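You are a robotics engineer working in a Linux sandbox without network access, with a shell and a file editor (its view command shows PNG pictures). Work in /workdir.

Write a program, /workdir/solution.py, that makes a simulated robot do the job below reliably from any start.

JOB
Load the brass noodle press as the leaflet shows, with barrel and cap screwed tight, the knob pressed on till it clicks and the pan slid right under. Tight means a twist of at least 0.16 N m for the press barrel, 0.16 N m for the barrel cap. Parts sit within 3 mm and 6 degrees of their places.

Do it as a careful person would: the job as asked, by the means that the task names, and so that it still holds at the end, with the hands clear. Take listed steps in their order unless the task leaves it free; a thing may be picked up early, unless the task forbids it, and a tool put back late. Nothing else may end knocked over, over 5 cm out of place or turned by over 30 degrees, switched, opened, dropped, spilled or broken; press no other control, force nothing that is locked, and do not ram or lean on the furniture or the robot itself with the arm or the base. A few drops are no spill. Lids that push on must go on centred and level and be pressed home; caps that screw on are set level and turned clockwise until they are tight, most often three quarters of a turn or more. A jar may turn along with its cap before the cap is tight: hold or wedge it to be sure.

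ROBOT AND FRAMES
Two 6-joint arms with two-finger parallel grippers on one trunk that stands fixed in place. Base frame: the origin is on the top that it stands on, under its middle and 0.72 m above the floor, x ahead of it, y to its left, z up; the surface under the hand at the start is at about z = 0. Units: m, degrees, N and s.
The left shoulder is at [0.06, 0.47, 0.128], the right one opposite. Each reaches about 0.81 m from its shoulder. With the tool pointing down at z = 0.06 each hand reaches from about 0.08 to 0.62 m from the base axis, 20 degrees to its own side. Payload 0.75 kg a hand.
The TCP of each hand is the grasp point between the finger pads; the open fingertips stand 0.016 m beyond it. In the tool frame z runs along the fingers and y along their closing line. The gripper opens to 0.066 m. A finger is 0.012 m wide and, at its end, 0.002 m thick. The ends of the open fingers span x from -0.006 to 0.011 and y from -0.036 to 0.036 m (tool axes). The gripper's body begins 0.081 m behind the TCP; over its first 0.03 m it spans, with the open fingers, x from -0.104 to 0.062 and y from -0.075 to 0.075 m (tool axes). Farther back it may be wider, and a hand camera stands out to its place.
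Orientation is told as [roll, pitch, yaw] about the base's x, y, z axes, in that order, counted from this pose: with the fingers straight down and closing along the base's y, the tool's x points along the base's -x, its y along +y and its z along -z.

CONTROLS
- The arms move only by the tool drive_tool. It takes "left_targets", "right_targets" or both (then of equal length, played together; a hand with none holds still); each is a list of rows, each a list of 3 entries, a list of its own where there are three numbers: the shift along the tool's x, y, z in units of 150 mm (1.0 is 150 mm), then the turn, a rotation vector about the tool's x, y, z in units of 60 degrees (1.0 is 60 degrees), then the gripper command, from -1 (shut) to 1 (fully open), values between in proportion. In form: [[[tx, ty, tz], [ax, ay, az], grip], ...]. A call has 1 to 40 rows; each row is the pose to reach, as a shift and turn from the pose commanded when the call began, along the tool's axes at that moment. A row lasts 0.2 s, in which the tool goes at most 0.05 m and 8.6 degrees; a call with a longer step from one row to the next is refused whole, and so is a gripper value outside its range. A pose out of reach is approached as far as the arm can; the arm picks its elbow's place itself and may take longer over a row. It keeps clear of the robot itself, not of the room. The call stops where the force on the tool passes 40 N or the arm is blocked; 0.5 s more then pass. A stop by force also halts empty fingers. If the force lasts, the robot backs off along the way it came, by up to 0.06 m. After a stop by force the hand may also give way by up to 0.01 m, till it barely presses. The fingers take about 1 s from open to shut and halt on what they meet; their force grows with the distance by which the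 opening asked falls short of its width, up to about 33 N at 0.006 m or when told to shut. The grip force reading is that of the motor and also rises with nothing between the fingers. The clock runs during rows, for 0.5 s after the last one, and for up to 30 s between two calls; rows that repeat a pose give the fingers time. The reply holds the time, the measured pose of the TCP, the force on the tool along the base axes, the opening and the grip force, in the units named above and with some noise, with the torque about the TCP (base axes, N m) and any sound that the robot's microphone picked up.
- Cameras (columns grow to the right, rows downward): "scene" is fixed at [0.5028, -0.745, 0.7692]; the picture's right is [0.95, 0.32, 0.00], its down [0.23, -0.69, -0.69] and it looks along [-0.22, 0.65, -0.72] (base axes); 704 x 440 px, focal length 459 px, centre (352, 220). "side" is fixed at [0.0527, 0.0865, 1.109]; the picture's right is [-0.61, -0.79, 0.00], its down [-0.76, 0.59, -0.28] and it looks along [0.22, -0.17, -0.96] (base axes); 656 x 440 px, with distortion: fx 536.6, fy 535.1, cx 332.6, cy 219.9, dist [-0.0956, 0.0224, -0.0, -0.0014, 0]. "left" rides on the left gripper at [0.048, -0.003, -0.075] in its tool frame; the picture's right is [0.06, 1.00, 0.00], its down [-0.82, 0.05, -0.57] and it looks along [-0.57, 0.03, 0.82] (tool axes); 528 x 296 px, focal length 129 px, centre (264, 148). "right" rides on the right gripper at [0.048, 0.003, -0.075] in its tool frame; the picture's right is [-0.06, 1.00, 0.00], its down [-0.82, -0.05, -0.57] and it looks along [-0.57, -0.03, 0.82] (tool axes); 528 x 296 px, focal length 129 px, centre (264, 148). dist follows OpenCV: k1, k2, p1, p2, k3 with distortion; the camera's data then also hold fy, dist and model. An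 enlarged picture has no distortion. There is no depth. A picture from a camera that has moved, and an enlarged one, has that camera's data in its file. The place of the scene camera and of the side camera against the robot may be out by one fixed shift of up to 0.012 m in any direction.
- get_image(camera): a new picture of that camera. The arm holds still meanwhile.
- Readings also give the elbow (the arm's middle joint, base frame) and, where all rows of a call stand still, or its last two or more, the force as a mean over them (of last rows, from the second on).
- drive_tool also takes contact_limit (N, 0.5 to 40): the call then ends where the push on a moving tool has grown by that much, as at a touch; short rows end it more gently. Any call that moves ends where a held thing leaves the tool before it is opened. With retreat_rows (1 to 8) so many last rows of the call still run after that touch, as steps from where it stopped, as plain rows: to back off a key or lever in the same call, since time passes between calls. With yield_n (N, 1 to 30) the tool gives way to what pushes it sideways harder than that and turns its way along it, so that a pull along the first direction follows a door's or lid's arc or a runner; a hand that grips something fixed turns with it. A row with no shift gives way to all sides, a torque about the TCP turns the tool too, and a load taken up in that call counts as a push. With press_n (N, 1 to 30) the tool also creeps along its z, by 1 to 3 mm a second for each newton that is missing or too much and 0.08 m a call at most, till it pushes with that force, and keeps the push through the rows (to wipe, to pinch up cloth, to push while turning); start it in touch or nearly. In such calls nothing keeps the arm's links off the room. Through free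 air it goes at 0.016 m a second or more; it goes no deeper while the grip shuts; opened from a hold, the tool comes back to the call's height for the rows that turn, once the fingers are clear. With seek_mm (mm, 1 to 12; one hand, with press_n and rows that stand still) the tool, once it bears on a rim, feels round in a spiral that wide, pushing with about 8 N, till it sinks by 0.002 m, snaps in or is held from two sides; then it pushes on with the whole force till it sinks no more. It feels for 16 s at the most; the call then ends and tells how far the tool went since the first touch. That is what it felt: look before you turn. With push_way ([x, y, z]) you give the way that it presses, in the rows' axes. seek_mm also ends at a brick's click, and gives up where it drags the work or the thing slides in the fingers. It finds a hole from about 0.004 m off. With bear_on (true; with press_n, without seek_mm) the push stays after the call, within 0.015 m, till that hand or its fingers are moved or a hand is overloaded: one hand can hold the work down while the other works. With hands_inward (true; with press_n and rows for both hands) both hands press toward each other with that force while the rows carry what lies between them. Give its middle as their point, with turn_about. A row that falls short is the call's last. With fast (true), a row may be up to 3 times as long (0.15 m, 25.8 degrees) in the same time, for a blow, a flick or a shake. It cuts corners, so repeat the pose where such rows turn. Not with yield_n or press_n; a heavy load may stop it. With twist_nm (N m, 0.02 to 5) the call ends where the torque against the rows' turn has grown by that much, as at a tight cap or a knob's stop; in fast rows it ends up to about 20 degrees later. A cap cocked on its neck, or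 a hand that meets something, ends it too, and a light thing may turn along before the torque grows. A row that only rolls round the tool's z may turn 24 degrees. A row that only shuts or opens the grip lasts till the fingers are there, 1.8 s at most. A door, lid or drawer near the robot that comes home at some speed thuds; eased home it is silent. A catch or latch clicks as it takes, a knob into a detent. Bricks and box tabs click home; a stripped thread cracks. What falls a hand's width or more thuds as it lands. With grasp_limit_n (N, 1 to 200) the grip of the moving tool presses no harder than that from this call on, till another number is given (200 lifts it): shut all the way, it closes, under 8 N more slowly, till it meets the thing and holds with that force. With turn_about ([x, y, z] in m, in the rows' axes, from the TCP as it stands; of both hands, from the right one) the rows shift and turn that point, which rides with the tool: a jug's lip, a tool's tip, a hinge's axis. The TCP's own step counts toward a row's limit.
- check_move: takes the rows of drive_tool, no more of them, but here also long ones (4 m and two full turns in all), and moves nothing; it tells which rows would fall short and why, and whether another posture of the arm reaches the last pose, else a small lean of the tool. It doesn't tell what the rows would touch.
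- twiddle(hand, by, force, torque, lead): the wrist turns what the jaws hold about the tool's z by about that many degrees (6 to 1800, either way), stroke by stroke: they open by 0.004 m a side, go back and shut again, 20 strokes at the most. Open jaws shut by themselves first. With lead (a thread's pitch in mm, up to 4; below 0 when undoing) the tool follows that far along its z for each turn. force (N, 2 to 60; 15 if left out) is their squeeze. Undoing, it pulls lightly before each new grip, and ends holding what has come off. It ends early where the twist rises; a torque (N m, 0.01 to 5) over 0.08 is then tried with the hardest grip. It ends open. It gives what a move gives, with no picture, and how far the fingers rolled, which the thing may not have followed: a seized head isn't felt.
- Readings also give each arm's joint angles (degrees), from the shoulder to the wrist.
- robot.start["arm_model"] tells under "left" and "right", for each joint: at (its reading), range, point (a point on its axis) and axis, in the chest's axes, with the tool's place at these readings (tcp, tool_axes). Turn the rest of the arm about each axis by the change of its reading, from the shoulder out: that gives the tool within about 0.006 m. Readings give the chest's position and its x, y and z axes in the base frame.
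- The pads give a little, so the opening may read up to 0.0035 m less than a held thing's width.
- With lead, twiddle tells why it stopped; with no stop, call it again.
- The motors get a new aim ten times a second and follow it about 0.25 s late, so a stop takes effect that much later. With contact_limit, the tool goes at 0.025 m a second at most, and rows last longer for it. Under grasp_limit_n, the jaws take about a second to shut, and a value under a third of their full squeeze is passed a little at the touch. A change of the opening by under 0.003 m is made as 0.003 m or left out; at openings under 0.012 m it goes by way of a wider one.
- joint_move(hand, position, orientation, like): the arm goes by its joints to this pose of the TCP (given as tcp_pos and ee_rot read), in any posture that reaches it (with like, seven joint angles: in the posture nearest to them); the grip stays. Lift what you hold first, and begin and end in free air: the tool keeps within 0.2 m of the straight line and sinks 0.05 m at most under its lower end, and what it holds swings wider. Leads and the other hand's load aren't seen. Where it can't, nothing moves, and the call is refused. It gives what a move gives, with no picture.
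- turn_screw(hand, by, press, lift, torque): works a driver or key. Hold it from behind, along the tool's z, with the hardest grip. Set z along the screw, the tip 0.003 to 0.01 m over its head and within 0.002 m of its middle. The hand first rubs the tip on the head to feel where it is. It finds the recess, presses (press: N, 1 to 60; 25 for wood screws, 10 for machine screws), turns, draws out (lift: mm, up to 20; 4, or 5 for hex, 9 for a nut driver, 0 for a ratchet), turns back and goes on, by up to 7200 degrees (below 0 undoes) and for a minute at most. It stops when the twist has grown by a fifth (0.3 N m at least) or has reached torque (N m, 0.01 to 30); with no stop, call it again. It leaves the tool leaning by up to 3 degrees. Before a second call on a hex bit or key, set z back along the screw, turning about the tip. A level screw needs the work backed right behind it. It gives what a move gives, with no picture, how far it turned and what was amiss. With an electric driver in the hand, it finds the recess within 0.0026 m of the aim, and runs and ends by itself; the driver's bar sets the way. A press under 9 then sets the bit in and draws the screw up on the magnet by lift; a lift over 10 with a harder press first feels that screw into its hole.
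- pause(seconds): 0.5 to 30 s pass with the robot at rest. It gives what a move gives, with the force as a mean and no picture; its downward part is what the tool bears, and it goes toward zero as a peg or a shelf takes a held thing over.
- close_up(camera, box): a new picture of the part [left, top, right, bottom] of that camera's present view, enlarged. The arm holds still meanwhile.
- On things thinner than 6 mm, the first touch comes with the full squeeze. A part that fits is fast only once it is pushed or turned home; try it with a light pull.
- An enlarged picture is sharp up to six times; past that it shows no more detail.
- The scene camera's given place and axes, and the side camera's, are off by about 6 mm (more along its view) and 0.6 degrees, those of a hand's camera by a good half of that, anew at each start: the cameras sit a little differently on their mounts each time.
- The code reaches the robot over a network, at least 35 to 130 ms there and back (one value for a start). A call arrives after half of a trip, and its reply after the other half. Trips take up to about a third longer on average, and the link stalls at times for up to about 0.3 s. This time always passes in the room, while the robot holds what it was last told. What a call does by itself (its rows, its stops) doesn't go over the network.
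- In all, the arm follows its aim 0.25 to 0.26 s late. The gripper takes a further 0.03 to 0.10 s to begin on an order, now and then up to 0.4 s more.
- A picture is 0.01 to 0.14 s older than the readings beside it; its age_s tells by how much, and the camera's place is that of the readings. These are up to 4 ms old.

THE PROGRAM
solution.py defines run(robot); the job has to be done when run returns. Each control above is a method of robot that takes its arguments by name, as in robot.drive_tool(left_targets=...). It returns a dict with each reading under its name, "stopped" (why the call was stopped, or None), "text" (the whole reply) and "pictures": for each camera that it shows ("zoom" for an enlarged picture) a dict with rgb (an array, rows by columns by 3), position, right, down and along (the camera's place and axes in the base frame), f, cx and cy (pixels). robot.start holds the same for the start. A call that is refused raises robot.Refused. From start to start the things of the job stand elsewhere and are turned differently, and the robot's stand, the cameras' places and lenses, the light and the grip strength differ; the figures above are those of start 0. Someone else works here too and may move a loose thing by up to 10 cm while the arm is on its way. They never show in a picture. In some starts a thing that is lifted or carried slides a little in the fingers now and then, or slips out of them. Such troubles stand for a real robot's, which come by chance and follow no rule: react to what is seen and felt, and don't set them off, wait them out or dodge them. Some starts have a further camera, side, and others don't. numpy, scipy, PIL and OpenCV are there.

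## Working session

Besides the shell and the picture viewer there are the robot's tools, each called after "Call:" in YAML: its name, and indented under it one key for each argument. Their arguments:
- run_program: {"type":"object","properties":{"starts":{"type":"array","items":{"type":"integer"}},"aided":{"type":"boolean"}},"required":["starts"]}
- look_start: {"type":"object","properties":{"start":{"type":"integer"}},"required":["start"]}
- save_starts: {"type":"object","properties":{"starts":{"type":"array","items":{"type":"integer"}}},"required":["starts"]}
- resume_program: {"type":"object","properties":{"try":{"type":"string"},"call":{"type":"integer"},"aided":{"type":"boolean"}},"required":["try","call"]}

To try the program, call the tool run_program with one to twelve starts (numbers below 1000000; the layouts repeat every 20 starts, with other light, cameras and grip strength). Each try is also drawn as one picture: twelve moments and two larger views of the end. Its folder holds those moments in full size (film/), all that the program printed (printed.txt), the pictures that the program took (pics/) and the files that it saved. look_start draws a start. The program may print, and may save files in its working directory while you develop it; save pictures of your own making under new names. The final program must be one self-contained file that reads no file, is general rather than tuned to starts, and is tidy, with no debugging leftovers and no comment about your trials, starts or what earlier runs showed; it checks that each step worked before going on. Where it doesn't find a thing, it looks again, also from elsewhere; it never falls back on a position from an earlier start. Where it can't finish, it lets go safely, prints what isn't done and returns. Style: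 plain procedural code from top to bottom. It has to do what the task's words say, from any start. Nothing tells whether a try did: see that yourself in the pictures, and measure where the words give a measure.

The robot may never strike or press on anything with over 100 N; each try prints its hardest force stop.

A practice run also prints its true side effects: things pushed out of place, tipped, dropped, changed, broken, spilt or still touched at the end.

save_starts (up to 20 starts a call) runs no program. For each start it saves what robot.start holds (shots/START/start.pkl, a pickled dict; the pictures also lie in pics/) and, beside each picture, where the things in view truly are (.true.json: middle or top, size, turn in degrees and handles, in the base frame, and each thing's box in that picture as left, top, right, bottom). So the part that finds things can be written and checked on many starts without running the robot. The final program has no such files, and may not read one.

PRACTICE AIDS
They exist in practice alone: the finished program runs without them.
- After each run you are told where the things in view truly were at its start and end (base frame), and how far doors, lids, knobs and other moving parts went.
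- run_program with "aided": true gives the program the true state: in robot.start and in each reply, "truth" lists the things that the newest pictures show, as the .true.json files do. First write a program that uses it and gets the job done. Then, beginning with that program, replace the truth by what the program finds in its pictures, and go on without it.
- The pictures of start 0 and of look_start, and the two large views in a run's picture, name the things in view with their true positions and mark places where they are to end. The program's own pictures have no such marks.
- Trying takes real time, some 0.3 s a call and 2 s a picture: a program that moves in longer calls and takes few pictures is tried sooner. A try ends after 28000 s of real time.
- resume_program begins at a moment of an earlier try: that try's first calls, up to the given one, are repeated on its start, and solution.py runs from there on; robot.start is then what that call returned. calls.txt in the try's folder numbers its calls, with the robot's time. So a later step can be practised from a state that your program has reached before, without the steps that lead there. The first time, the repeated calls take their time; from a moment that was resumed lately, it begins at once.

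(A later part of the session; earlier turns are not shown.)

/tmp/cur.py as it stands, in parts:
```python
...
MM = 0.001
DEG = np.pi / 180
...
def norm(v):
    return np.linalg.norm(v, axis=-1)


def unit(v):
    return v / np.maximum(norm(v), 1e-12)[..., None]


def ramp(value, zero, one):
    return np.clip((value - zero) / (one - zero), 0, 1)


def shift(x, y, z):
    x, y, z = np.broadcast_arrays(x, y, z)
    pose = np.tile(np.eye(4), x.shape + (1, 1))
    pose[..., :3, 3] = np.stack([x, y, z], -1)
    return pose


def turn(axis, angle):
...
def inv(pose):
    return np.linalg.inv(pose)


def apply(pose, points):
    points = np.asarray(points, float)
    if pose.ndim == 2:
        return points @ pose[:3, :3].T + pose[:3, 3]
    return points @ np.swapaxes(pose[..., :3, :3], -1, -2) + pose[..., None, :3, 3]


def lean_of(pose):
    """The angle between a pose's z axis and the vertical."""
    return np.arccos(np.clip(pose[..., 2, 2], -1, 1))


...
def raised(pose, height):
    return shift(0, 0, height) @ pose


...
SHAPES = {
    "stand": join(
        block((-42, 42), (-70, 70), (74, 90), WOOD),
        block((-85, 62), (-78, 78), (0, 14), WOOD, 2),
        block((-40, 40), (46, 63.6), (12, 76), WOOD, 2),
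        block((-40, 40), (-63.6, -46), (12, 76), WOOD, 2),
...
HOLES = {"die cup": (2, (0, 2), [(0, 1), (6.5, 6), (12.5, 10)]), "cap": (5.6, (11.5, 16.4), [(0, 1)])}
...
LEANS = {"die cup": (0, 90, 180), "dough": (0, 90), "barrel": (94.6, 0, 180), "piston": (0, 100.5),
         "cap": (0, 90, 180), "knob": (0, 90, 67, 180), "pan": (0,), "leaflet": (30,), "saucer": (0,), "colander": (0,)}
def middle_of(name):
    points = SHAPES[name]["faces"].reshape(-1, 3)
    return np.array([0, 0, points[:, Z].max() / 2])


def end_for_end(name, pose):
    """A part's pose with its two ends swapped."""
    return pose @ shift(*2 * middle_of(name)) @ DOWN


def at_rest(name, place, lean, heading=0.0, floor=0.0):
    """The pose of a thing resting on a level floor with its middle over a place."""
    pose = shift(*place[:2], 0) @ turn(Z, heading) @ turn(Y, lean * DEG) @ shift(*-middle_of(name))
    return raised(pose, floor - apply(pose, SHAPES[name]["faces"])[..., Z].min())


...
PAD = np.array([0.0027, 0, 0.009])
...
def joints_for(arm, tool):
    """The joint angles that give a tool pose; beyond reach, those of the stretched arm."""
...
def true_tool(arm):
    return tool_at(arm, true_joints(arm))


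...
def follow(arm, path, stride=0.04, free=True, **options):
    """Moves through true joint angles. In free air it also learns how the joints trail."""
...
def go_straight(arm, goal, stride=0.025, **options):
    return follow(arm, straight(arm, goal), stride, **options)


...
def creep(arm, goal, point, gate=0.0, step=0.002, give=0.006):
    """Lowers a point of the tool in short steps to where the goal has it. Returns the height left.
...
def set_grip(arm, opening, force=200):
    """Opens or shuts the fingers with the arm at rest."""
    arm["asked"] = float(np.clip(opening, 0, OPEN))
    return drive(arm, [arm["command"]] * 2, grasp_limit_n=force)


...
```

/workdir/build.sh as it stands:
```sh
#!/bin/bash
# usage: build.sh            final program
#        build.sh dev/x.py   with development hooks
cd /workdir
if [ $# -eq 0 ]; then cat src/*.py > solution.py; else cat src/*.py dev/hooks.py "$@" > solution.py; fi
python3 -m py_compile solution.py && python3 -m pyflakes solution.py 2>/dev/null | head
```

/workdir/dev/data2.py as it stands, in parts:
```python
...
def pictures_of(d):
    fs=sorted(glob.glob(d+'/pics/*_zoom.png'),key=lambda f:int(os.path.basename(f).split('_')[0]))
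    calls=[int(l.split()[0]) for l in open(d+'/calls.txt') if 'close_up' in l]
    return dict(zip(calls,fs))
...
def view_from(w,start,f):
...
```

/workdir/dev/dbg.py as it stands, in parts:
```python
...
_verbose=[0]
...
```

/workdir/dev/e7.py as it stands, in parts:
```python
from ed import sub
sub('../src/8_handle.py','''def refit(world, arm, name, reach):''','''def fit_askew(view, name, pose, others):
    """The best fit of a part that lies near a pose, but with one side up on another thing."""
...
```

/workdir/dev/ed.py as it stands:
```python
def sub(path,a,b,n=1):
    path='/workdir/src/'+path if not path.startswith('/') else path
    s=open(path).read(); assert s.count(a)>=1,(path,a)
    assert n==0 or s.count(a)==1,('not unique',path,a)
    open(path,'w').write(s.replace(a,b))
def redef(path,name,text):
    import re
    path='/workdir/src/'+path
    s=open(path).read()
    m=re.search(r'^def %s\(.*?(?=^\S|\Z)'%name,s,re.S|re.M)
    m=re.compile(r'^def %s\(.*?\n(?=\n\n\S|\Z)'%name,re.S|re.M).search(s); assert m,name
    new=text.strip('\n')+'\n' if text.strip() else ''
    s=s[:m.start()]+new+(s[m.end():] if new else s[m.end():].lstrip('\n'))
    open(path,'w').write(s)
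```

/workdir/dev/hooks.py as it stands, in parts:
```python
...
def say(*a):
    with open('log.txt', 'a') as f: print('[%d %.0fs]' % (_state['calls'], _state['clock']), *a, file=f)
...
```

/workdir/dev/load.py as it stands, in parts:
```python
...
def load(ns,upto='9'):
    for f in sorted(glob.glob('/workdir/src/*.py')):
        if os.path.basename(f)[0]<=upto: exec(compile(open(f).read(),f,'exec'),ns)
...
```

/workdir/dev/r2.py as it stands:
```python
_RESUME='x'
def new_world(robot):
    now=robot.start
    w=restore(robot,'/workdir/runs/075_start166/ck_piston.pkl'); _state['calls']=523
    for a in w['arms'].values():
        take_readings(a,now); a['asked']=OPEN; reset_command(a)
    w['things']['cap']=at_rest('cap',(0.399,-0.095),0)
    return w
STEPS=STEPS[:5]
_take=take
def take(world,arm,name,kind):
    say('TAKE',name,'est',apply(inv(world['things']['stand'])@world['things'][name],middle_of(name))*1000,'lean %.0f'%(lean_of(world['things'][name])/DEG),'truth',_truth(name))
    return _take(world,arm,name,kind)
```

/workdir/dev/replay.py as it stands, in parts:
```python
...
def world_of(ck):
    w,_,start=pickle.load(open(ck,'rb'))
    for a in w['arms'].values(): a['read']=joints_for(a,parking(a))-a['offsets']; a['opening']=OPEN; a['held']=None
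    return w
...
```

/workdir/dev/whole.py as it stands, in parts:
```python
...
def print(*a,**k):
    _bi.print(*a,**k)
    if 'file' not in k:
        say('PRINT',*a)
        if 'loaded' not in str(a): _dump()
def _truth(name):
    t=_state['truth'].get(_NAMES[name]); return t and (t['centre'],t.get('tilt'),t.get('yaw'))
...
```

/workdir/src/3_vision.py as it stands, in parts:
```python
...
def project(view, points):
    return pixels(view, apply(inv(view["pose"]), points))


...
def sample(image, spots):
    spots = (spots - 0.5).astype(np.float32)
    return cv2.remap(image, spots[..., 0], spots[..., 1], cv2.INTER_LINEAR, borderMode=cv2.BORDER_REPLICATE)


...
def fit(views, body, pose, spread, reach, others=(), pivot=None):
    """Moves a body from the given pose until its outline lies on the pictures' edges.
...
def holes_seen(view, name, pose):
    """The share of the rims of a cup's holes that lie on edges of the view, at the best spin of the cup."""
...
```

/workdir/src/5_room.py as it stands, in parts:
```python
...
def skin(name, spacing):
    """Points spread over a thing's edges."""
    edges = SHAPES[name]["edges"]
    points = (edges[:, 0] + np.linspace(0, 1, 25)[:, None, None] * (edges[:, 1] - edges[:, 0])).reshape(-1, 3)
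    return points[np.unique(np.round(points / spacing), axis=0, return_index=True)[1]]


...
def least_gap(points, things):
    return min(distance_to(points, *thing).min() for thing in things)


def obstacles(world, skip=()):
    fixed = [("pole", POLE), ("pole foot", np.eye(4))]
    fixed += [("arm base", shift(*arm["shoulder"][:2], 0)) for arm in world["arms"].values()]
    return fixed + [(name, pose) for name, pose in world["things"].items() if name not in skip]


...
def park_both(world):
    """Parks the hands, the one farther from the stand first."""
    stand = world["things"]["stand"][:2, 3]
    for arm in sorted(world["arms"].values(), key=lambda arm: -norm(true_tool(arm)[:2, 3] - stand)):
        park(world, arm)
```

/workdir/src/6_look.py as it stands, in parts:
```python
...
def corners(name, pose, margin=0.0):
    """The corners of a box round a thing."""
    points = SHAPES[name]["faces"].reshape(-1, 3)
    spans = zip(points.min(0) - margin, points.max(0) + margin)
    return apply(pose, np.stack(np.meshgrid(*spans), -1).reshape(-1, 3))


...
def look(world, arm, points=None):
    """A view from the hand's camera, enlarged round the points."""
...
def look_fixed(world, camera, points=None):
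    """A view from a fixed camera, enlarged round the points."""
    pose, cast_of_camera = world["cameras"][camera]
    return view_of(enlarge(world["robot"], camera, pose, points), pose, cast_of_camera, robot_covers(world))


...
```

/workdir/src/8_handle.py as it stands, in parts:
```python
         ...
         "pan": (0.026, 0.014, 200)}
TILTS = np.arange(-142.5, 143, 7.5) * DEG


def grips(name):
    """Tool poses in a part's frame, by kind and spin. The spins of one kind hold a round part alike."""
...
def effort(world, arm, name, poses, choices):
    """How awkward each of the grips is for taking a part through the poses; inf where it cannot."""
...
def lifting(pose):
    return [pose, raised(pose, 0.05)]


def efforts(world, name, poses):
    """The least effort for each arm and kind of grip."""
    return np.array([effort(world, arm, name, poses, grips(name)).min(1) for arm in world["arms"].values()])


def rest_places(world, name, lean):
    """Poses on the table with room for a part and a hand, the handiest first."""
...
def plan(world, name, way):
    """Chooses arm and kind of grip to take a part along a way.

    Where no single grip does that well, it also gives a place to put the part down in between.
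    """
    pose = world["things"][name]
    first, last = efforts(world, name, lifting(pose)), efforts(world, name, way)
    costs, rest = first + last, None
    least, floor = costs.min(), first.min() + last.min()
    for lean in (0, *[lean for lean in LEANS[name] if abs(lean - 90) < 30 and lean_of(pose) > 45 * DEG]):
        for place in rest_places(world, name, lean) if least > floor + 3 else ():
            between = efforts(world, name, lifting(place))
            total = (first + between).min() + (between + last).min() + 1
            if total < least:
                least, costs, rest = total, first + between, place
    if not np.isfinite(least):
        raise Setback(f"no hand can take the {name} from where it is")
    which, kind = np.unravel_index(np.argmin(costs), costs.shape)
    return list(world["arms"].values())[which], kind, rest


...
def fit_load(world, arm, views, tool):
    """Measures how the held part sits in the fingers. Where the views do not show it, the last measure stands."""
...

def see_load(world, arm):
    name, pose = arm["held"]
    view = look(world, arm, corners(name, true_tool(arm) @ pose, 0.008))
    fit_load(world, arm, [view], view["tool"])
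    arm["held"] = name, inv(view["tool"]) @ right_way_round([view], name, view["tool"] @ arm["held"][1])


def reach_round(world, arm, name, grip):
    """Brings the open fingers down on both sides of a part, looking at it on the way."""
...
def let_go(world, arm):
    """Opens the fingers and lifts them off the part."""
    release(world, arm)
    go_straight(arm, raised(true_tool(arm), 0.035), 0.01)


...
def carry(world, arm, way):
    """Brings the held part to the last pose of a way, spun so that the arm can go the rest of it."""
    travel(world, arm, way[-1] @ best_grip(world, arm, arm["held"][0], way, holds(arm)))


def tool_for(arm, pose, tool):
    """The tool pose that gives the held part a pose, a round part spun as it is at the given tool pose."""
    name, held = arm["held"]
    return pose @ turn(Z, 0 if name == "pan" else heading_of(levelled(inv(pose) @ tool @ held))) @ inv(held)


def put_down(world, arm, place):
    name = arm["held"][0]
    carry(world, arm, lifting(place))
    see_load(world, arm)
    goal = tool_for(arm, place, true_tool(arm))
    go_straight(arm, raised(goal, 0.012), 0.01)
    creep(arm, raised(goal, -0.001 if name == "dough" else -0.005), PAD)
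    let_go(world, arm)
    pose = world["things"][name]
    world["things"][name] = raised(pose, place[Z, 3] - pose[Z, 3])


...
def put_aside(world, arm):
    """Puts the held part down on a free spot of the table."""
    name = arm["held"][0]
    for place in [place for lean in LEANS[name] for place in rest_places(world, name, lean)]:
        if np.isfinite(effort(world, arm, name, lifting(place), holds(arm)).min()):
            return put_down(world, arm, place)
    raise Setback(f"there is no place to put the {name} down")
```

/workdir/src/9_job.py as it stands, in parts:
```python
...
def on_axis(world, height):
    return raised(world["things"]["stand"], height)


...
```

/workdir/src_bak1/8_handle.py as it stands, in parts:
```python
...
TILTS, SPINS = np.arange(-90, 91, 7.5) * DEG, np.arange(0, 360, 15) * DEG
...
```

```bash
cd /workdir/dev && cp -r ../src src_076 && python3 - <<'E'
from ed import *
redef('3_vision.py','right_way_round','''
def hollow_seen(view, pose):
    """From 0 to 1, how clearly the view shows the step from the cap's rim into its hollow."""
    spokes = (pose @ turn(Z, SPINS)[:, None] @ shift(np.arange(12, 23.1, 0.5) * MM, 0, 0))[..., :3, 3]
    light = sample(np.log(view["rgb"] + 20), project(view, spokes))
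    step = np.percentile(norm(light[:, 3:] - light[:, :-3]).max(1), 70)
    return ramp(step, 0.25, 0.45) * (unit(apply(inv(pose), view["pose"][:3, 3]))[Z] < -0.25)


def right_way_round(views, name, pose):
    """A part's pose, turned end for end if the views clearly show it so."""
    if name not in HOLES:
        return pose
    own, other = [max(holes_seen(view, name, end) for view in views)
                  + (0.25 * hollow_seen(views[0], end) if name == "cap" else 0)
                  for end in (pose, end_for_end(name, pose))]
    return end_for_end(name, pose) if other > own + 0.13 else pose
''')
redef('8_handle.py','put_down','''
def tip_over(world, arm):
    """Draws the cap, held on its rim, over onto its open end. Left standing, it would fall on the closed one."""
    tool, pose = true_tool(arm), true_tool(arm) @ arm["held"][1]
    edge = shift(*pose[:2, 3], 0) @ turn(Z, np.arctan2(pose[Y, Z], pose[X, Z]))
    tips = edge @ turn(Y, np.arange(-15, -91, -15) * DEG) @ inv(edge)
    moves = apply(tips[:4], [apply(tool, PAD)])[:, 0] - apply(tool, PAD)
    set_grip(arm, 0, 4)
    follow(arm, joints_for(arm, raised(shift(*moves.T) @ tool, -0.003)), 0.005, free=False)
    let_go(world, arm)
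    world["things"]["cap"] = at_rest("cap", apply(tips[-1] @ pose, middle_of("cap")), 0)


def put_down(world, arm, place):
    name = arm["held"][0]
    carry(world, arm, lifting(place))
    see_load(world, arm)
    goal = tool_for(arm, place, true_tool(arm))
    go_straight(arm, raised(goal, 0.012), 0.01)
    creep(arm, raised(goal, -0.001 if name == "dough" else -0.005), PAD)
    if name == "cap" and abs(place[Z, Z]) < 0.5:
        return tip_over(world, arm)
    let_go(world, arm)
    pose = world["things"][name]
    world["things"][name] = raised(pose, place[Z, 3] - pose[Z, 3])
''')
E
cat > t39.py <<'E'
from data2 import *
import re
D=pickle.load(open('capdata.pkl','rb'))
for o in sorted(D,key=lambda o:(o['down'],o['held'])):
    v=dict(o['view'],rgb=o['view']['rgb'].astype(np.float32)); P=o['pose']
    up=P if P[2,2]>0 else end_for_end('cap',P)
    print(o['tag'],o['down'],o['held'],['%.2f'%hollow_seen(v,e) for e in (up,end_for_end('cap',up))],[round(lean_of(right_way_round([v],'cap',e))/DEG) for e in (up,end_for_end('cap',up))])
for d in sorted(glob.glob('/workdir/runs/075_*')):
    if not os.path.exists(d+'/ck_cap.pkl'): continue
    w,_,start=pickle.load(open(d+'/ck_piston.pkl','rb')); P=pictures_of(d)
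    c=[int(l[1:].split()[0]) for l in open(d+'/log.txt') if 'INSPECT cap' in l][0]
    for k in range(c-3,c+1):
        if k in P:
            v=view_from(w,start,P[k]); f=fit([v],SHAPES['cap'],on_axis(w,0.1673),[0.003]*3+[0.02]*3,0.004)
            print(d[-12:],k,v['tag'],'%.2f'%f['score'],['%.2f'%hollow_seen(v,e) for e in (f['pose'],end_for_end('cap',f['pose']))])
E
python3 t39.py
```

```text
075_start163 479 False False ['0.00', '0.00'] [0, 0]
075_start168 426 False False ['0.00', '0.00'] [0, 0]
075_start170 419 False False ['0.00', '0.00'] [0, 0]
075_start172 476 False False ['0.00', '0.00'] [0, 0]
075_start175 458 False False ['0.00', '0.00'] [0, 0]
075_start177 430 False False ['0.00', '0.00'] [0, 0]
075_start179 416 False False ['0.00', '0.00'] [0, 0]
075_start261 462 False False ['0.00', '0.00'] [0, 0]
075_start281 427 False False ['0.00', '0.00'] [0, 0]
075_start301 430 False False ['0.00', '0.00'] [0, 0]
075_start163 499 False True ['0.00', '0.00'] [1, 1]
075_start168 474 False True ['0.00', '0.00'] [1, 1]
075_start170 440 False True ['0.00', '0.00'] [0, 0]
075_start172 494 False True ['0.00', '0.00'] [1, 1]
075_start175 477 False True ['0.00', '0.00'] [0, 0]
075_start177 449 False True ['0.00', '0.00'] [0, 0]
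075_start179 435 False True ['0.00', '0.00'] [0, 0]
075_start261 480 False True ['0.00', '0.00'] [0, 0]
075_start281 446 False True ['0.00', '0.00'] [0, 0]
075_start301 449 False True ['0.00', '0.00'] [0, 0]
076_start166 527 True False ['0.00', '1.00'] [180, 180]
076_start166 594 True False ['0.00', '1.00'] [180, 180]
076_start166 597 True False ['0.00', '1.00'] [180, 180]
076_start166 656 True False ['0.00', '1.00'] [180, 180]
076_start166 716 True False ['0.00', '1.00'] [180, 180]
076_start166 719 True False ['0.00', '1.00'] [180, 180]
076_start166 779 True False ['0.00', '1.00'] [180, 180]
076_start166 782 True False ['0.00', '1.00'] [180, 180]
076_start166 840 True False ['0.00', '1.00'] [180, 180]
076_start166 843 True False ['0.00', '1.00'] [180, 180]
076_start166 903 True False ['0.00', '1.00'] [180, 180]
076_start166 1085 True False ['0.00', '1.00'] [180, 180]
076_start166 617 True True ['0.00', '0.00'] [0, 180]
076_start166 675 True True ['0.00', '1.00'] [176, 176]
076_start166 739 True True ['0.00', '0.00'] [0, 180]
076_start166 799 True True ['0.00', '1.00'] [179, 179]
076_start166 862 True True ['0.00', '1.00'] [177, 177]
076_start166 922 True True ['0.00', '1.00'] [179, 179]
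076_start166 1103 True True ['0.00', '1.00'] [180, 180]
075_start163 552 left 0.64 ['0.00', '0.00']
075_start163 553 right 0.67 ['0.00', '0.00']
075_start163 554 scene 0.52 ['0.00', '0.00']
075_start163 555 side 0.00 ['0.00', '1.00']
075_start168 525 right 0.52 ['0.00', '0.00']
075_start168 526 left 0.66 ['0.00', '0.00']
075_start168 527 scene 0.55 ['0.00', '0.00']
075_start168 528 side 0.12 ['0.00', '1.00']
075_start170 491 left 0.53 ['0.00', '0.00']
075_start170 492 right 0.68 ['0.00', '0.00']
075_start170 493 scene 0.29 ['0.00', '1.00']
075_start170 494 side 0.00 ['0.00', '0.00']
075_start172 546 right 0.48 ['0.00', '0.00']
075_start172 547 left 0.62 ['0.00', '0.00']
075_start172 548 scene 0.33 ['0.00', '0.91']
075_start172 549 side 0.00 ['0.00', '1.00']
075_start175 527 right 0.54 ['0.00', '0.00']
075_start175 528 left 0.58 ['0.00', '0.00']
075_start175 529 scene 0.51 ['0.00', '0.00']
075_start175 530 side 0.19 ['0.00', '1.00']
075_start177 498 right 0.56 ['0.00', '0.00']
075_start177 499 left 0.56 ['0.00', '0.00']
075_start177 500 scene 0.28 ['0.00', '1.00']
075_start177 501 side 0.24 ['0.00', '0.00']
075_start179 490 left 0.62 ['0.00', '0.00']
075_start179 491 right 0.66 ['0.00', '0.00']
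075_start179 492 scene 0.43 ['0.00', '1.00']
075_start179 493 side 0.20 ['0.00', '1.00']
075_start261 531 right 0.53 ['0.00', '0.00']
075_start261 532 left 0.66 ['0.00', '0.00']
075_start261 533 scene 0.66 ['0.00', '0.00']
075_start261 534 side 0.21 ['0.00', '0.00']
075_start281 495 right 0.53 ['0.00', '0.00']
075_start281 496 left 0.71 ['0.00', '0.00']
075_start281 497 scene 0.41 ['0.00', '0.00']
075_start281 498 side 0.06 ['0.00', '1.00']
075_start301 502 right 0.56 ['0.00', '0.00']
075_start301 503 left 0.65 ['0.00', '0.00']
075_start301 504 scene 0.58 ['0.00', '0.00']
075_start301 505 side 0.00 ['0.00', '1.00']
```

```bash
cd /workdir/dev && python3 - <<'E'
from ed import *
redef('8_handle.py','see_load','''
def see_load(world, arm):
    """Looks at the held part and measures how it sits. Returns the view."""
    name, pose = arm["held"]
    view = look(world, arm, corners(name, true_tool(arm) @ pose, 0.008))
    fit_load(world, arm, [view], view["tool"])
    return view
''')
sub('8_handle.py','''    see_load(world, arm)
    return (true_tool(arm) @ arm["held"][1])[:3, Z] @ axis > 0
''','''    view = see_load(world, arm)
    pose = right_way_round([view], name, view["tool"] @ arm["held"][1])
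    arm["held"] = name, inv(view["tool"]) @ pose
    return pose[:3, Z] @ axis > 0
''')
E
cat >> r2.py <<'E'

_tip=tip_over
def tip_over(world,arm):
    _verbose[0]=2; say('TIP begin',_truth('cap'),arm['force'])
    _tip(world,arm); _verbose[0]=0
    look_fixed(world,'scene',corners('cap',world['things']['cap'],0.08))
    say('TIP end est',apply(world['things']['cap'],middle_of('cap'))*1000,_truth('cap'))
E
cd .. && ./build.sh dev/dbg.py dev/whole.py dev/r2.py
```

```text
(no output)
```

Call:
resume_program:
  try: "075_start166"
  call: 523
  aided: true

```text
start 166: the program ran to its end; ended at 1182 s after 341 calls; force stops 0; side effects: none; picture: runs/077_start166/film.png
truly, at the start (base frame, m): die cup middle [0.166, -0.054, 0.009], turned -27.0 degrees; pandan dough middle [0.324, 0.391, 0.023], turned 179.0 degrees; piston middle [0.39, 0.116, 0.044], turned 139.0 degrees; catch pan middle [0.367, -0.282, 0.02], turned -136.0 degrees; press barrel middle [0.434, 0.204, 0.026], turned -18.0 degrees; barrel cap middle [0.403, -0.126, 0.009], turned 92.0 degrees; push knob middle [0.098, -0.246, 0.016], turned 90.0 degrees; flat dough saucer middle [0.24, 0.3, 0.003], turned -90.0 degrees; leaflet middle [0.621, 0.03, 0.133], turned -83.0 degrees
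truly, at the end (base frame, m): piston middle [0.329, 0.0, 0.182], turned 123.0 degrees; catch pan middle [0.367, -0.282, 0.02], turned -136.0 degrees; press barrel middle [0.33, 0.0, 0.13], turned 139.0 degrees; barrel cap middle [0.33, 0.0, 0.169], turned -11.0 degrees; push knob middle [0.098, -0.246, 0.016], turned 90.0 degrees; flat dough saucer middle [0.24, 0.3, 0.003], turned -90.0 degrees
Setback: the cap is not where it was.
The press is loaded.
```

```bash
cd /workdir; grep -E "TAKE|PLAN|GRASP|ENDS|PRINT|INSPECT|SURVEY|creep|TIP|   at |stroke|RESYNC|<" runs/077_start166/log.txt | cut -c1-220 | head -90
```

```text
[525 600s] PLAN cap right 22 22.5 None 1.2s
[525 600s] TAKE cap est [ 58.64 -91.16   8.2 ] lean 0 truth ([0.389, -0.093, 0.017], 158, -33.0)
[527 606s] ENDS cap lean 0 ['0.22', '0.46'] FLIP
[528 612s] PLAN cap right 1 -135.0 (array([ 0.21, -0.18,  0.03]), np.float64(90.0)) 30.8s
[528 612s] TAKE cap est [ 55.99 -86.96   8.82] lean 180 truth ([0.389, -0.093, 0.017], 158, -33.0)
[530 647s] ENDS cap lean 158 ['0.68', '0.04'] 
[531 654s] PLAN cap right 1 -135.0 (array([ 0.21, -0.18,  0.03]), np.float64(90.0)) 36.5s
[531 654s] TAKE cap est [ 60.19 -92.76  20.54] lean 158 truth ([0.389, -0.093, 0.017], 158, -33.0)
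[533 689s] ENDS cap lean 158 ['0.59', '0.07'] 
[541 696s]   creep [ 0.71 -0.4  11.64] -> [ 0.03 -0.1  -0.7 ] rot [ 0.4  -0.56  2.72] in 6 elbow 73
[548 701s]   creep [-0.52 -0.04 25.99] -> [-0.29  0.19 -0.06] rot [ 0.71 -0.65  3.4 ] in 6 elbow 73
[552 704s]   creep [-0.53 -0.42  8.37] -> [ 0.53 -0.16 -2.04] rot [ 0.64 -1.19  0.8 ] in 3 elbow 73
[553 705s] GRASP cap right opening 55.2 est [ 59.73 -91.98  20.16] truth ([0.391, -0.092, 0.018], 158, -35.0) tilt 59
[555 708s] ENDS cap lean 157 ['0.00', '-0.00'] 
[563 721s]   creep [-0.84 -2.85 13.79] -> [ 0.68 -0.3   4.45] rot [ 1.08 -0.21  0.06] in 5 elbow 134
[563 721s] TIP begin ([0.212, -0.178, 0.028], 90, -88.0) [-1.8 -3.4 11.8]
[564 722s]    at [-126.66 -179.15   25.34] [-23.58  87.62 -22.53] [-0.1, -3.4, 5.1]
[565 725s]    at [-151.36 -181.7    15.7 ] [-23.45  87.21 -22.57] [2.0, 0.2, 3.9]
[568 728s] TIP end est [ 185.16 -180.32    8.2 ] ([0.22, -0.183, 0.009], 180, -20.0)
[569 734s] PLAN cap right 22 22.5 None 1.3s
[569 734s] TAKE cap est [-154.04 -179.34    8.2 ] lean 0 truth ([0.22, -0.183, 0.009], 180, -20.0)
[571 739s] ENDS cap lean 0 ['0.15', '0.08'] FLIP
[572 742s] PLAN cap left 1 -135.0 (array([0.11, 0.22, 0.03]), np.float64(90.0)) 36.9s
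[572 742s] TAKE cap est [-110.38 -182.88    8.66] lean 180 truth ([0.22, -0.183, 0.009], 180, -20.0)
[574 777s] ENDS cap lean 180 ['0.37', '-0.03'] 
[576 779s] PRINT Setback: the cap is not where it was.
[601 815s] SURVEY {'cap': ([302.0, -156.0, 9.0], 0)} stand [341.58  -3.07]
[601 815s] PLAN cap right 22 22.5 None 1.1s
[601 815s] TAKE cap est [ -37.46 -153.04    8.63] lean 0 truth ([0.294, -0.153, 0.009], 180, -20.0)
[603 825s] ENDS cap lean 0 ['0.09', '0.22'] FLIP
[604 828s] PLAN cap right 1 -135.0 (array([ 0.21, -0.18,  0.03]), np.float64(90.0)) 36.6s
[604 828s] TAKE cap est [ -36.66 -153.32    9.5 ] lean 180 truth ([0.294, -0.153, 0.009], 180, -20.0)
[606 862s] ENDS cap lean 180 ['0.37', '-0.03'] 
[612 867s]   creep [-0.67  0.42 14.25] -> [ 0.51  0.2  -0.3 ] rot [-0.61  0.17 -1.23] in 4 elbow 114
[617 871s]   creep [ 0.79  0.36 15.99] -> [-0.18 -0.1  -0.03] rot [-0.5   0.43 -0.8 ] in 4 elbow 115
[622 874s]   creep [-0.52  0.11  8.39] -> [ 0.36 -0.02 -0.55] rot [-0.05  0.61 -1.  ] in 4 elbow 115
[623 876s] GRASP cap right opening 55.2 est [ -37.05 -154.8     9.8 ] truth ([0.294, -0.154, 0.009], 180, -20.0) tilt 45
[625 878s] ENDS cap lean 179 ['0.00', '-0.01'] 
[633 890s]   creep [-0.48 -2.19 14.79] -> [0.66 0.63 4.94] rot [ 0.23 -0.56  0.12] in 5 elbow 135
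[633 890s] TIP begin ([0.212, -0.178, 0.028], 90, 91.0) [-2.5 -4.1 13.2]
[634 891s]    at [-127.06 -178.76   25.8 ] [119.31  16.14 120.56] [-0.6, -0.9, 4.6]
[635 894s]   <drive_tool> stopped in row 7 (right hand): the held thing left the tool; the commanded pose is now the measured one STOPPED keys=[]
[635 894s]   RESYNC right [0.23 0.61 0.48 0.55 0.23 0.12] [ 0.3 -1.1 -0.5] at [ 183.99 -179.86   18.87] ['put_in', 'fetch', 'put_down', 'tip_over', 'tip_over', 'follow', 'drive', 'drive']
[635 894s]    at [-151.9  -178.15   15.19] [118.97  16.41 121.  ] [0.3, -1.1, -0.5]
[638 897s] TIP end est [ 184.62 -179.44    8.2 ] ([0.228, -0.177, 0.009], 180, 165.0)
[639 904s] PLAN cap right 22 22.5 None 1.3s
[639 904s] TAKE cap est [-154.59 -178.46    8.2 ] lean 0 truth ([0.228, -0.177, 0.009], 180, 165.0)
[641 908s] ENDS cap lean 0 ['0.08', '0.02'] FLIP
[642 911s] PLAN cap left 1 -135.0 (array([0.11, 0.22, 0.03]), np.float64(90.0)) 35.0s
[642 911s] TAKE cap est [-102.3  -177.02    8.71] lean 180 truth ([0.228, -0.177, 0.009], 180, 165.0)
[644 947s] ENDS cap lean 180 ['0.29', '-0.01'] 
[651 953s]   creep [-0.1   2.46 16.57] -> [-0.29  0.06 -0.74] rot [-0.43  0.19  0.9 ] in 5 elbow 67
[656 957s]   creep [-1.03 -1.03 16.48] -> [-0.12  0.43 -1.82] rot [ 0.36 -0.1  -0.04] in 4 elbow 68
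[659 959s]   creep [-0.12  0.94  6.05] -> [-0.04  1.07 -0.15] rot [ 0.69 -0.14  2.12] in 2 elbow 68
[660 960s] GRASP cap left opening 53.7 est [ -98.74 -177.94    7.16] truth ([0.229, -0.177, 0.009], 180, 166.0) tilt 45
[662 962s] ENDS cap lean 180 ['0.00', '0.07'] 
[669 974s]   creep [-1.27  1.49 13.72] -> [-0.43 -1.06  6.48] rot [-0.2  -0.74 -0.74] in 4 elbow 140
[669 974s] TIP begin ([0.108, 0.221, 0.028], 90, 89.0) [-3.6  3.5 15.1]
[670 975s]    at [-233.03  219.28   27.93] [68.14 68.76 69.39] [-1.0, 0.0, 6.2]
[671 977s]    at [-262.72  216.64   17.94] [68.41 69.07 68.59] [1.6, 3.8, 4.1]
[674 980s] TIP end est [ 81.97 219.38   8.2 ] ([0.065, 0.218, 0.009], 0, 81.0)
[675 986s] PLAN cap left 22 22.5 None 0.6s
[675 986s] TAKE cap est [-262.57  218.95    8.2 ] lean 0 truth ([0.065, 0.218, 0.009], 0, 81.0)
[677 992s] ENDS cap lean 0 ['0.84', '-0.12'] 
[682 1000s]   creep [-0.53  2.92 11.39] -> [ 0.42 -0.64 -0.13] rot [-0.31  0.25  0.92] in 3 elbow 143
[687 1004s]   creep [ 1.03 -1.31 17.02] -> [ 0.39 -0.29 -0.09] rot [ 0.23  0.31 -0.96] in 4 elbow 145
[692 1007s]   creep [-0.15 -0.37  7.87] -> [ 0.01  0.25 -0.47] rot [ 0.05  0.5  -1.96] in 4 elbow 146
[693 1009s] GRASP cap left opening 54.6 est [-266.54  215.6     8.97] truth ([0.066, 0.219, 0.009], 0, 81.0) tilt 22
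[695 1011s] ENDS cap lean 0 ['0.65', '0.07'] 
[703 1023s]   creep [0.97 0.62 2.31] -> [-0.23 -0.23  0.13] rot [0.22 0.11 0.16] in 1 elbow 54
[716 1033s]   creep [-0.16  1.21 18.07] -> [-0.41  0.23  0.57] rot [0.42 0.48 0.01] in 9 elbow 58
[726 1039s]   creep [ 0.19 -0.34  4.03] -> [ 0.13 -0.15  0.63] rot [0.34 0.14 0.14] in 1 elbow 64
[740 1049s]   creep [-0.04 -0.22 11.8 ] -> [-0.02  0.13  2.2 ] rot [-0.14 -0.14  0.24] in 10 elbow 68
[750 1055s] ENDS cap lean 0 ['0.33', '0.04'] 
[750 1055s] INSPECT cap True [ -0.07  -0.12 167.  ] 0.3 truth ([0.33, 0.0, 0.175], 0, 48.0)
[754 1067s]   RESYNC right [ 0.29  2.27 -2.92 -0.29  1.87  0.47] [-3.2 -5.8 -1.4] at [342.11  -3.34 186.44] ['run', 'fit_part', 'fit_part', 'screw', 'go_straight', 'follow', 'drive', 'drive']
[754 1067s]   RESYNC right [-0.  0.  0.  0.  0.  0.] [-3.2 -5.8 -1.4] at [342.11  -3.34 186.44] ['<module>', 'run', 'run', 'fit_part', 'fit_part', 'screw', 'go_straight', 'follow']
[757 1072s]   creep [-0.44  0.42 -2.48] -> [-0.44  0.42 -2.48] rot [-1.19  0.41 -0.08] in 0 elbow 25
[758 1073s]   RESYNC right [-0.24 -1.92  2.42  0.22 -1.43 -0.11] [-3.1 -3.6  0.9] at [341.4   -2.08 176.34] ['run', 'run', 'fit_part', 'fit_part', 'screw', 'set_grip', 'drive', 'drive']
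[780 1091s]   RESYNC right [ 0.16  0.89 -2.   -0.33  1.45 -0.09] [3.9 7.2 0. ] at [342.01  -1.87 174.9 ] ['run', 'run', 'fit_part', 'fit_part', 'screw', 'set_grip', 'drive', 'drive']
[781 1095s]   stroke 315 deg, twist max 0.06 last [0.06 0.06 0.02 0.03 0.01]
[786 1099s]   creep [-0.8  -1.13 10.29] -> [ 0.7  -0.78 -1.08] rot [ 0.25 -0.38 -0.28] in 4 elbow 32
[810 1123s]   stroke 315 deg, twist max 0.06 last [ 0.   -0.01  0.06  0.04  0.02]
[814 1126s]   creep [ 1.03 -1.07 11.31] -> [ 0.43 -0.15 -2.69] rot [-0.54  0.13 -0.06] in 3 elbow 30
[838 1151s]   stroke 315 deg, twist max 0.07 last [0.04 0.05 0.04 0.02 0.02]
[842 1155s]   creep [-0.93 -0.4  10.78] -> [ 1.03 -0.94 -5.05] rot [-0.63 -0.05 -0.21] in 3 elbow 32
[862 1173s]   stroke 207 deg, twist max 0.50 last [0.29 0.34 0.3  0.41 0.5 ]
[864 1182s] PRINT The press is loaded.
```

```bash
cd /workdir/dev && python3 - <<'E'
from ed import *
redef('8_handle.py','tip_over','''
def tip_over(world, arm):
    """Lets the cap, held with its rim on the table, pivot between loose fingers and come down on its open end."""
    tool, pose = true_tool(arm), true_tool(arm) @ arm["held"][1]
    edge = shift(*pose[:2, 3], 0) @ turn(Z, np.arctan2(pose[Y, Z], pose[X, Z])) @ shift(0.0278 * pose[Z, Z], 0, 0)
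    tips = edge @ turn(Y, -np.r_[10 * DEG, 20 * DEG, 30 * DEG, lean_of(pose)]) @ inv(edge)
    moves = apply(tips[:3], [apply(tool, PAD)])[:, 0] - apply(tool, PAD)
    set_grip(arm, 0, 2)
    follow(arm, joints_for(arm, raised(shift(*moves.T) @ tool, -0.002)), 0.005, free=False)
    let_go(world, arm)
    world["things"]["cap"] = at_rest("cap", apply(tips[-1] @ pose, middle_of("cap")), 0)
''')
sub('8_handle.py','''TILTS = np.arange(-142.5, 143, 7.5) * DEG
''','''TILTS = np.arange(-142.5, 143, 7.5) * DEG
# The leans at which a part is put down. From its rim the cap would fall on its back, so it is set down half tipped.
REST_LEANS = dict(LEANS, cap=(0, 75, 180))
''')
sub('8_handle.py','for lean in (0, *[lean for lean in LEANS[name] if abs','for lean in (0, *[lean for lean in REST_LEANS[name] if abs')
sub('8_handle.py','for place in [place for lean in LEANS[name] for place','for place in [place for lean in REST_LEANS[name] for place')
E
cat > t40.py <<'E'
from replay import *
import time
for ck in ['075_start166','075_start261','075_start163','075_start175']:
    w=world_of('/workdir/runs/%s/ck_piston.pkl'%ck)
    for xy in [(0.22,-0.183),(0.3,0.25),(0.42,-0.2)]:
        w['things']['cap']=at_rest('cap',xy,180)
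        if least_gap(apply(w['things']['cap'],skin('cap',0.012)),obstacles(w,['cap']))<0.01: continue
        t=time.time()
        try:
            arm,kind,rest=plan(w,'cap',[on_axis(w,0.1668),on_axis(w,0.248)])
            print(ck,xy,arm['hand'],TILTS[kind]/DEG,rest[:3,3],lean_of(rest)/DEG,effort(w,arm,'cap',lifting(rest),grips('cap')[kind]).min(),'%.0fs'%(time.time()-t))
        except Setback as e: print(ck,xy,e)
E
python3 t40.py
```

```text
075_start166 (0.22, -0.183) right 135.0 [ 0.13 -0.09  0.03] 75.0 1.7463786554294554 44s
075_start166 (0.42, -0.2) right 135.0 [ 0.13 -0.09  0.03] 75.0 1.7463786554294554 48s
075_start261 (0.3, 0.25) left 135.0 [0.13 0.12 0.03] 75.0 1.6284433429097795 50s
075_start163 (0.22, -0.183) right 135.0 [0.15 0.07 0.03] 75.0 1.636845945080201 52s
075_start163 (0.3, 0.25) left 135.0 [0.13 0.24 0.03] 75.0 1.67072320403379 53s
075_start163 (0.42, -0.2) right 135.0 [0.15 0.07 0.03] 75.0 1.636845945080201 52s
075_start175 (0.22, -0.183) right 135.0 [ 0.23 -0.25  0.03] 75.0 1.6551709827878327 47s
075_start175 (0.42, -0.2) right 135.0 [ 0.23 -0.25  0.03] 75.0 1.6551709827878327 44s
```

```bash
cd /workdir/dev && cp r2.py r3.py && cat >> r3.py <<'E'

def trial(world,name):
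    global tip_over
    way=[on_axis(world,0.1668),on_axis(world,0.248)]
    while _n[0]<5:
        park_both(world)
        if lean_of(world['things'][name])>1:
            arm,kind,rest=plan(world,name,way)
            if take(world,arm,name,kind):
                put_down(world,arm,rest); _n[0]+=1
        else:
            first=efforts(world,name,lifting(world['things'][name]))
            best=min(((first+efforts(world,name,lifting(p))).min(),k,p) for k,p in enumerate(rest_places(world,name,98)[:24]))[2]
            c=first+efforts(world,name,lifting(best)); which,kind=np.unravel_index(np.argmin(c),c.shape)
            arm=list(world['arms'].values())[which]
            if take(world,arm,name,kind):
                t=tip_over; tip_over=let_go
                try: put_down(world,arm,best)
                finally: tip_over=t
                world['things'][name]=at_rest(name,best[:3,3]+0.043*best[:3,Z],180)
    park_both(world)
_n=[0]
STEPS=[('cap',[trial])]
E
cd .. && ./build.sh dev/dbg.py dev/whole.py dev/r3.py
```

```text
(no output)
```

Call:
resume_program:
  try: "075_start166"
  call: 523
  aided: true

```text
start 166: the program ran to its end; ended at 2049 s after 664 calls; force stops 0; side effects: none; picture: runs/078_start166/film.png
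truly, at the start (base frame, m): die cup middle [0.166, -0.054, 0.009], turned -27.0 degrees; pandan dough middle [0.324, 0.391, 0.023], turned 179.0 degrees; piston middle [0.39, 0.116, 0.044], turned 139.0 degrees; catch pan middle [0.367, -0.282, 0.02], turned -136.0 degrees; press barrel middle [0.434, 0.204, 0.026], turned -18.0 degrees; barrel cap middle [0.403, -0.126, 0.009], turned 92.0 degrees; push knob middle [0.098, -0.246, 0.016], turned 90.0 degrees; flat dough saucer middle [0.24, 0.3, 0.003], turned -90.0 degrees; leaflet middle [0.621, 0.03, 0.133], turned -83.0 degrees
truly, at the end (base frame, m): piston middle [0.329, 0.0, 0.182], turned 123.0 degrees; catch pan middle [0.367, -0.282, 0.02], turned -136.0 degrees; press barrel middle [0.33, 0.0, 0.13], turned 139.0 degrees; barrel cap middle [0.231, -0.182, 0.009], turned 159.0 degrees; push knob middle [0.098, -0.246, 0.016], turned 90.0 degrees; flat dough saucer middle [0.24, 0.3, 0.003], turned -90.0 degrees
Setback: the cap slipped out of the fingers.
Setback: the right hand has no grip for the cap.
Setback: the cap slipped out of the fingers.
Setback: the cap is not where it was.
Setback: the cap slipped out of the fingers.
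Setback: the cap slipped out of the fingers.
Setback: the cap slipped out of the fingers.
The press is loaded.
```

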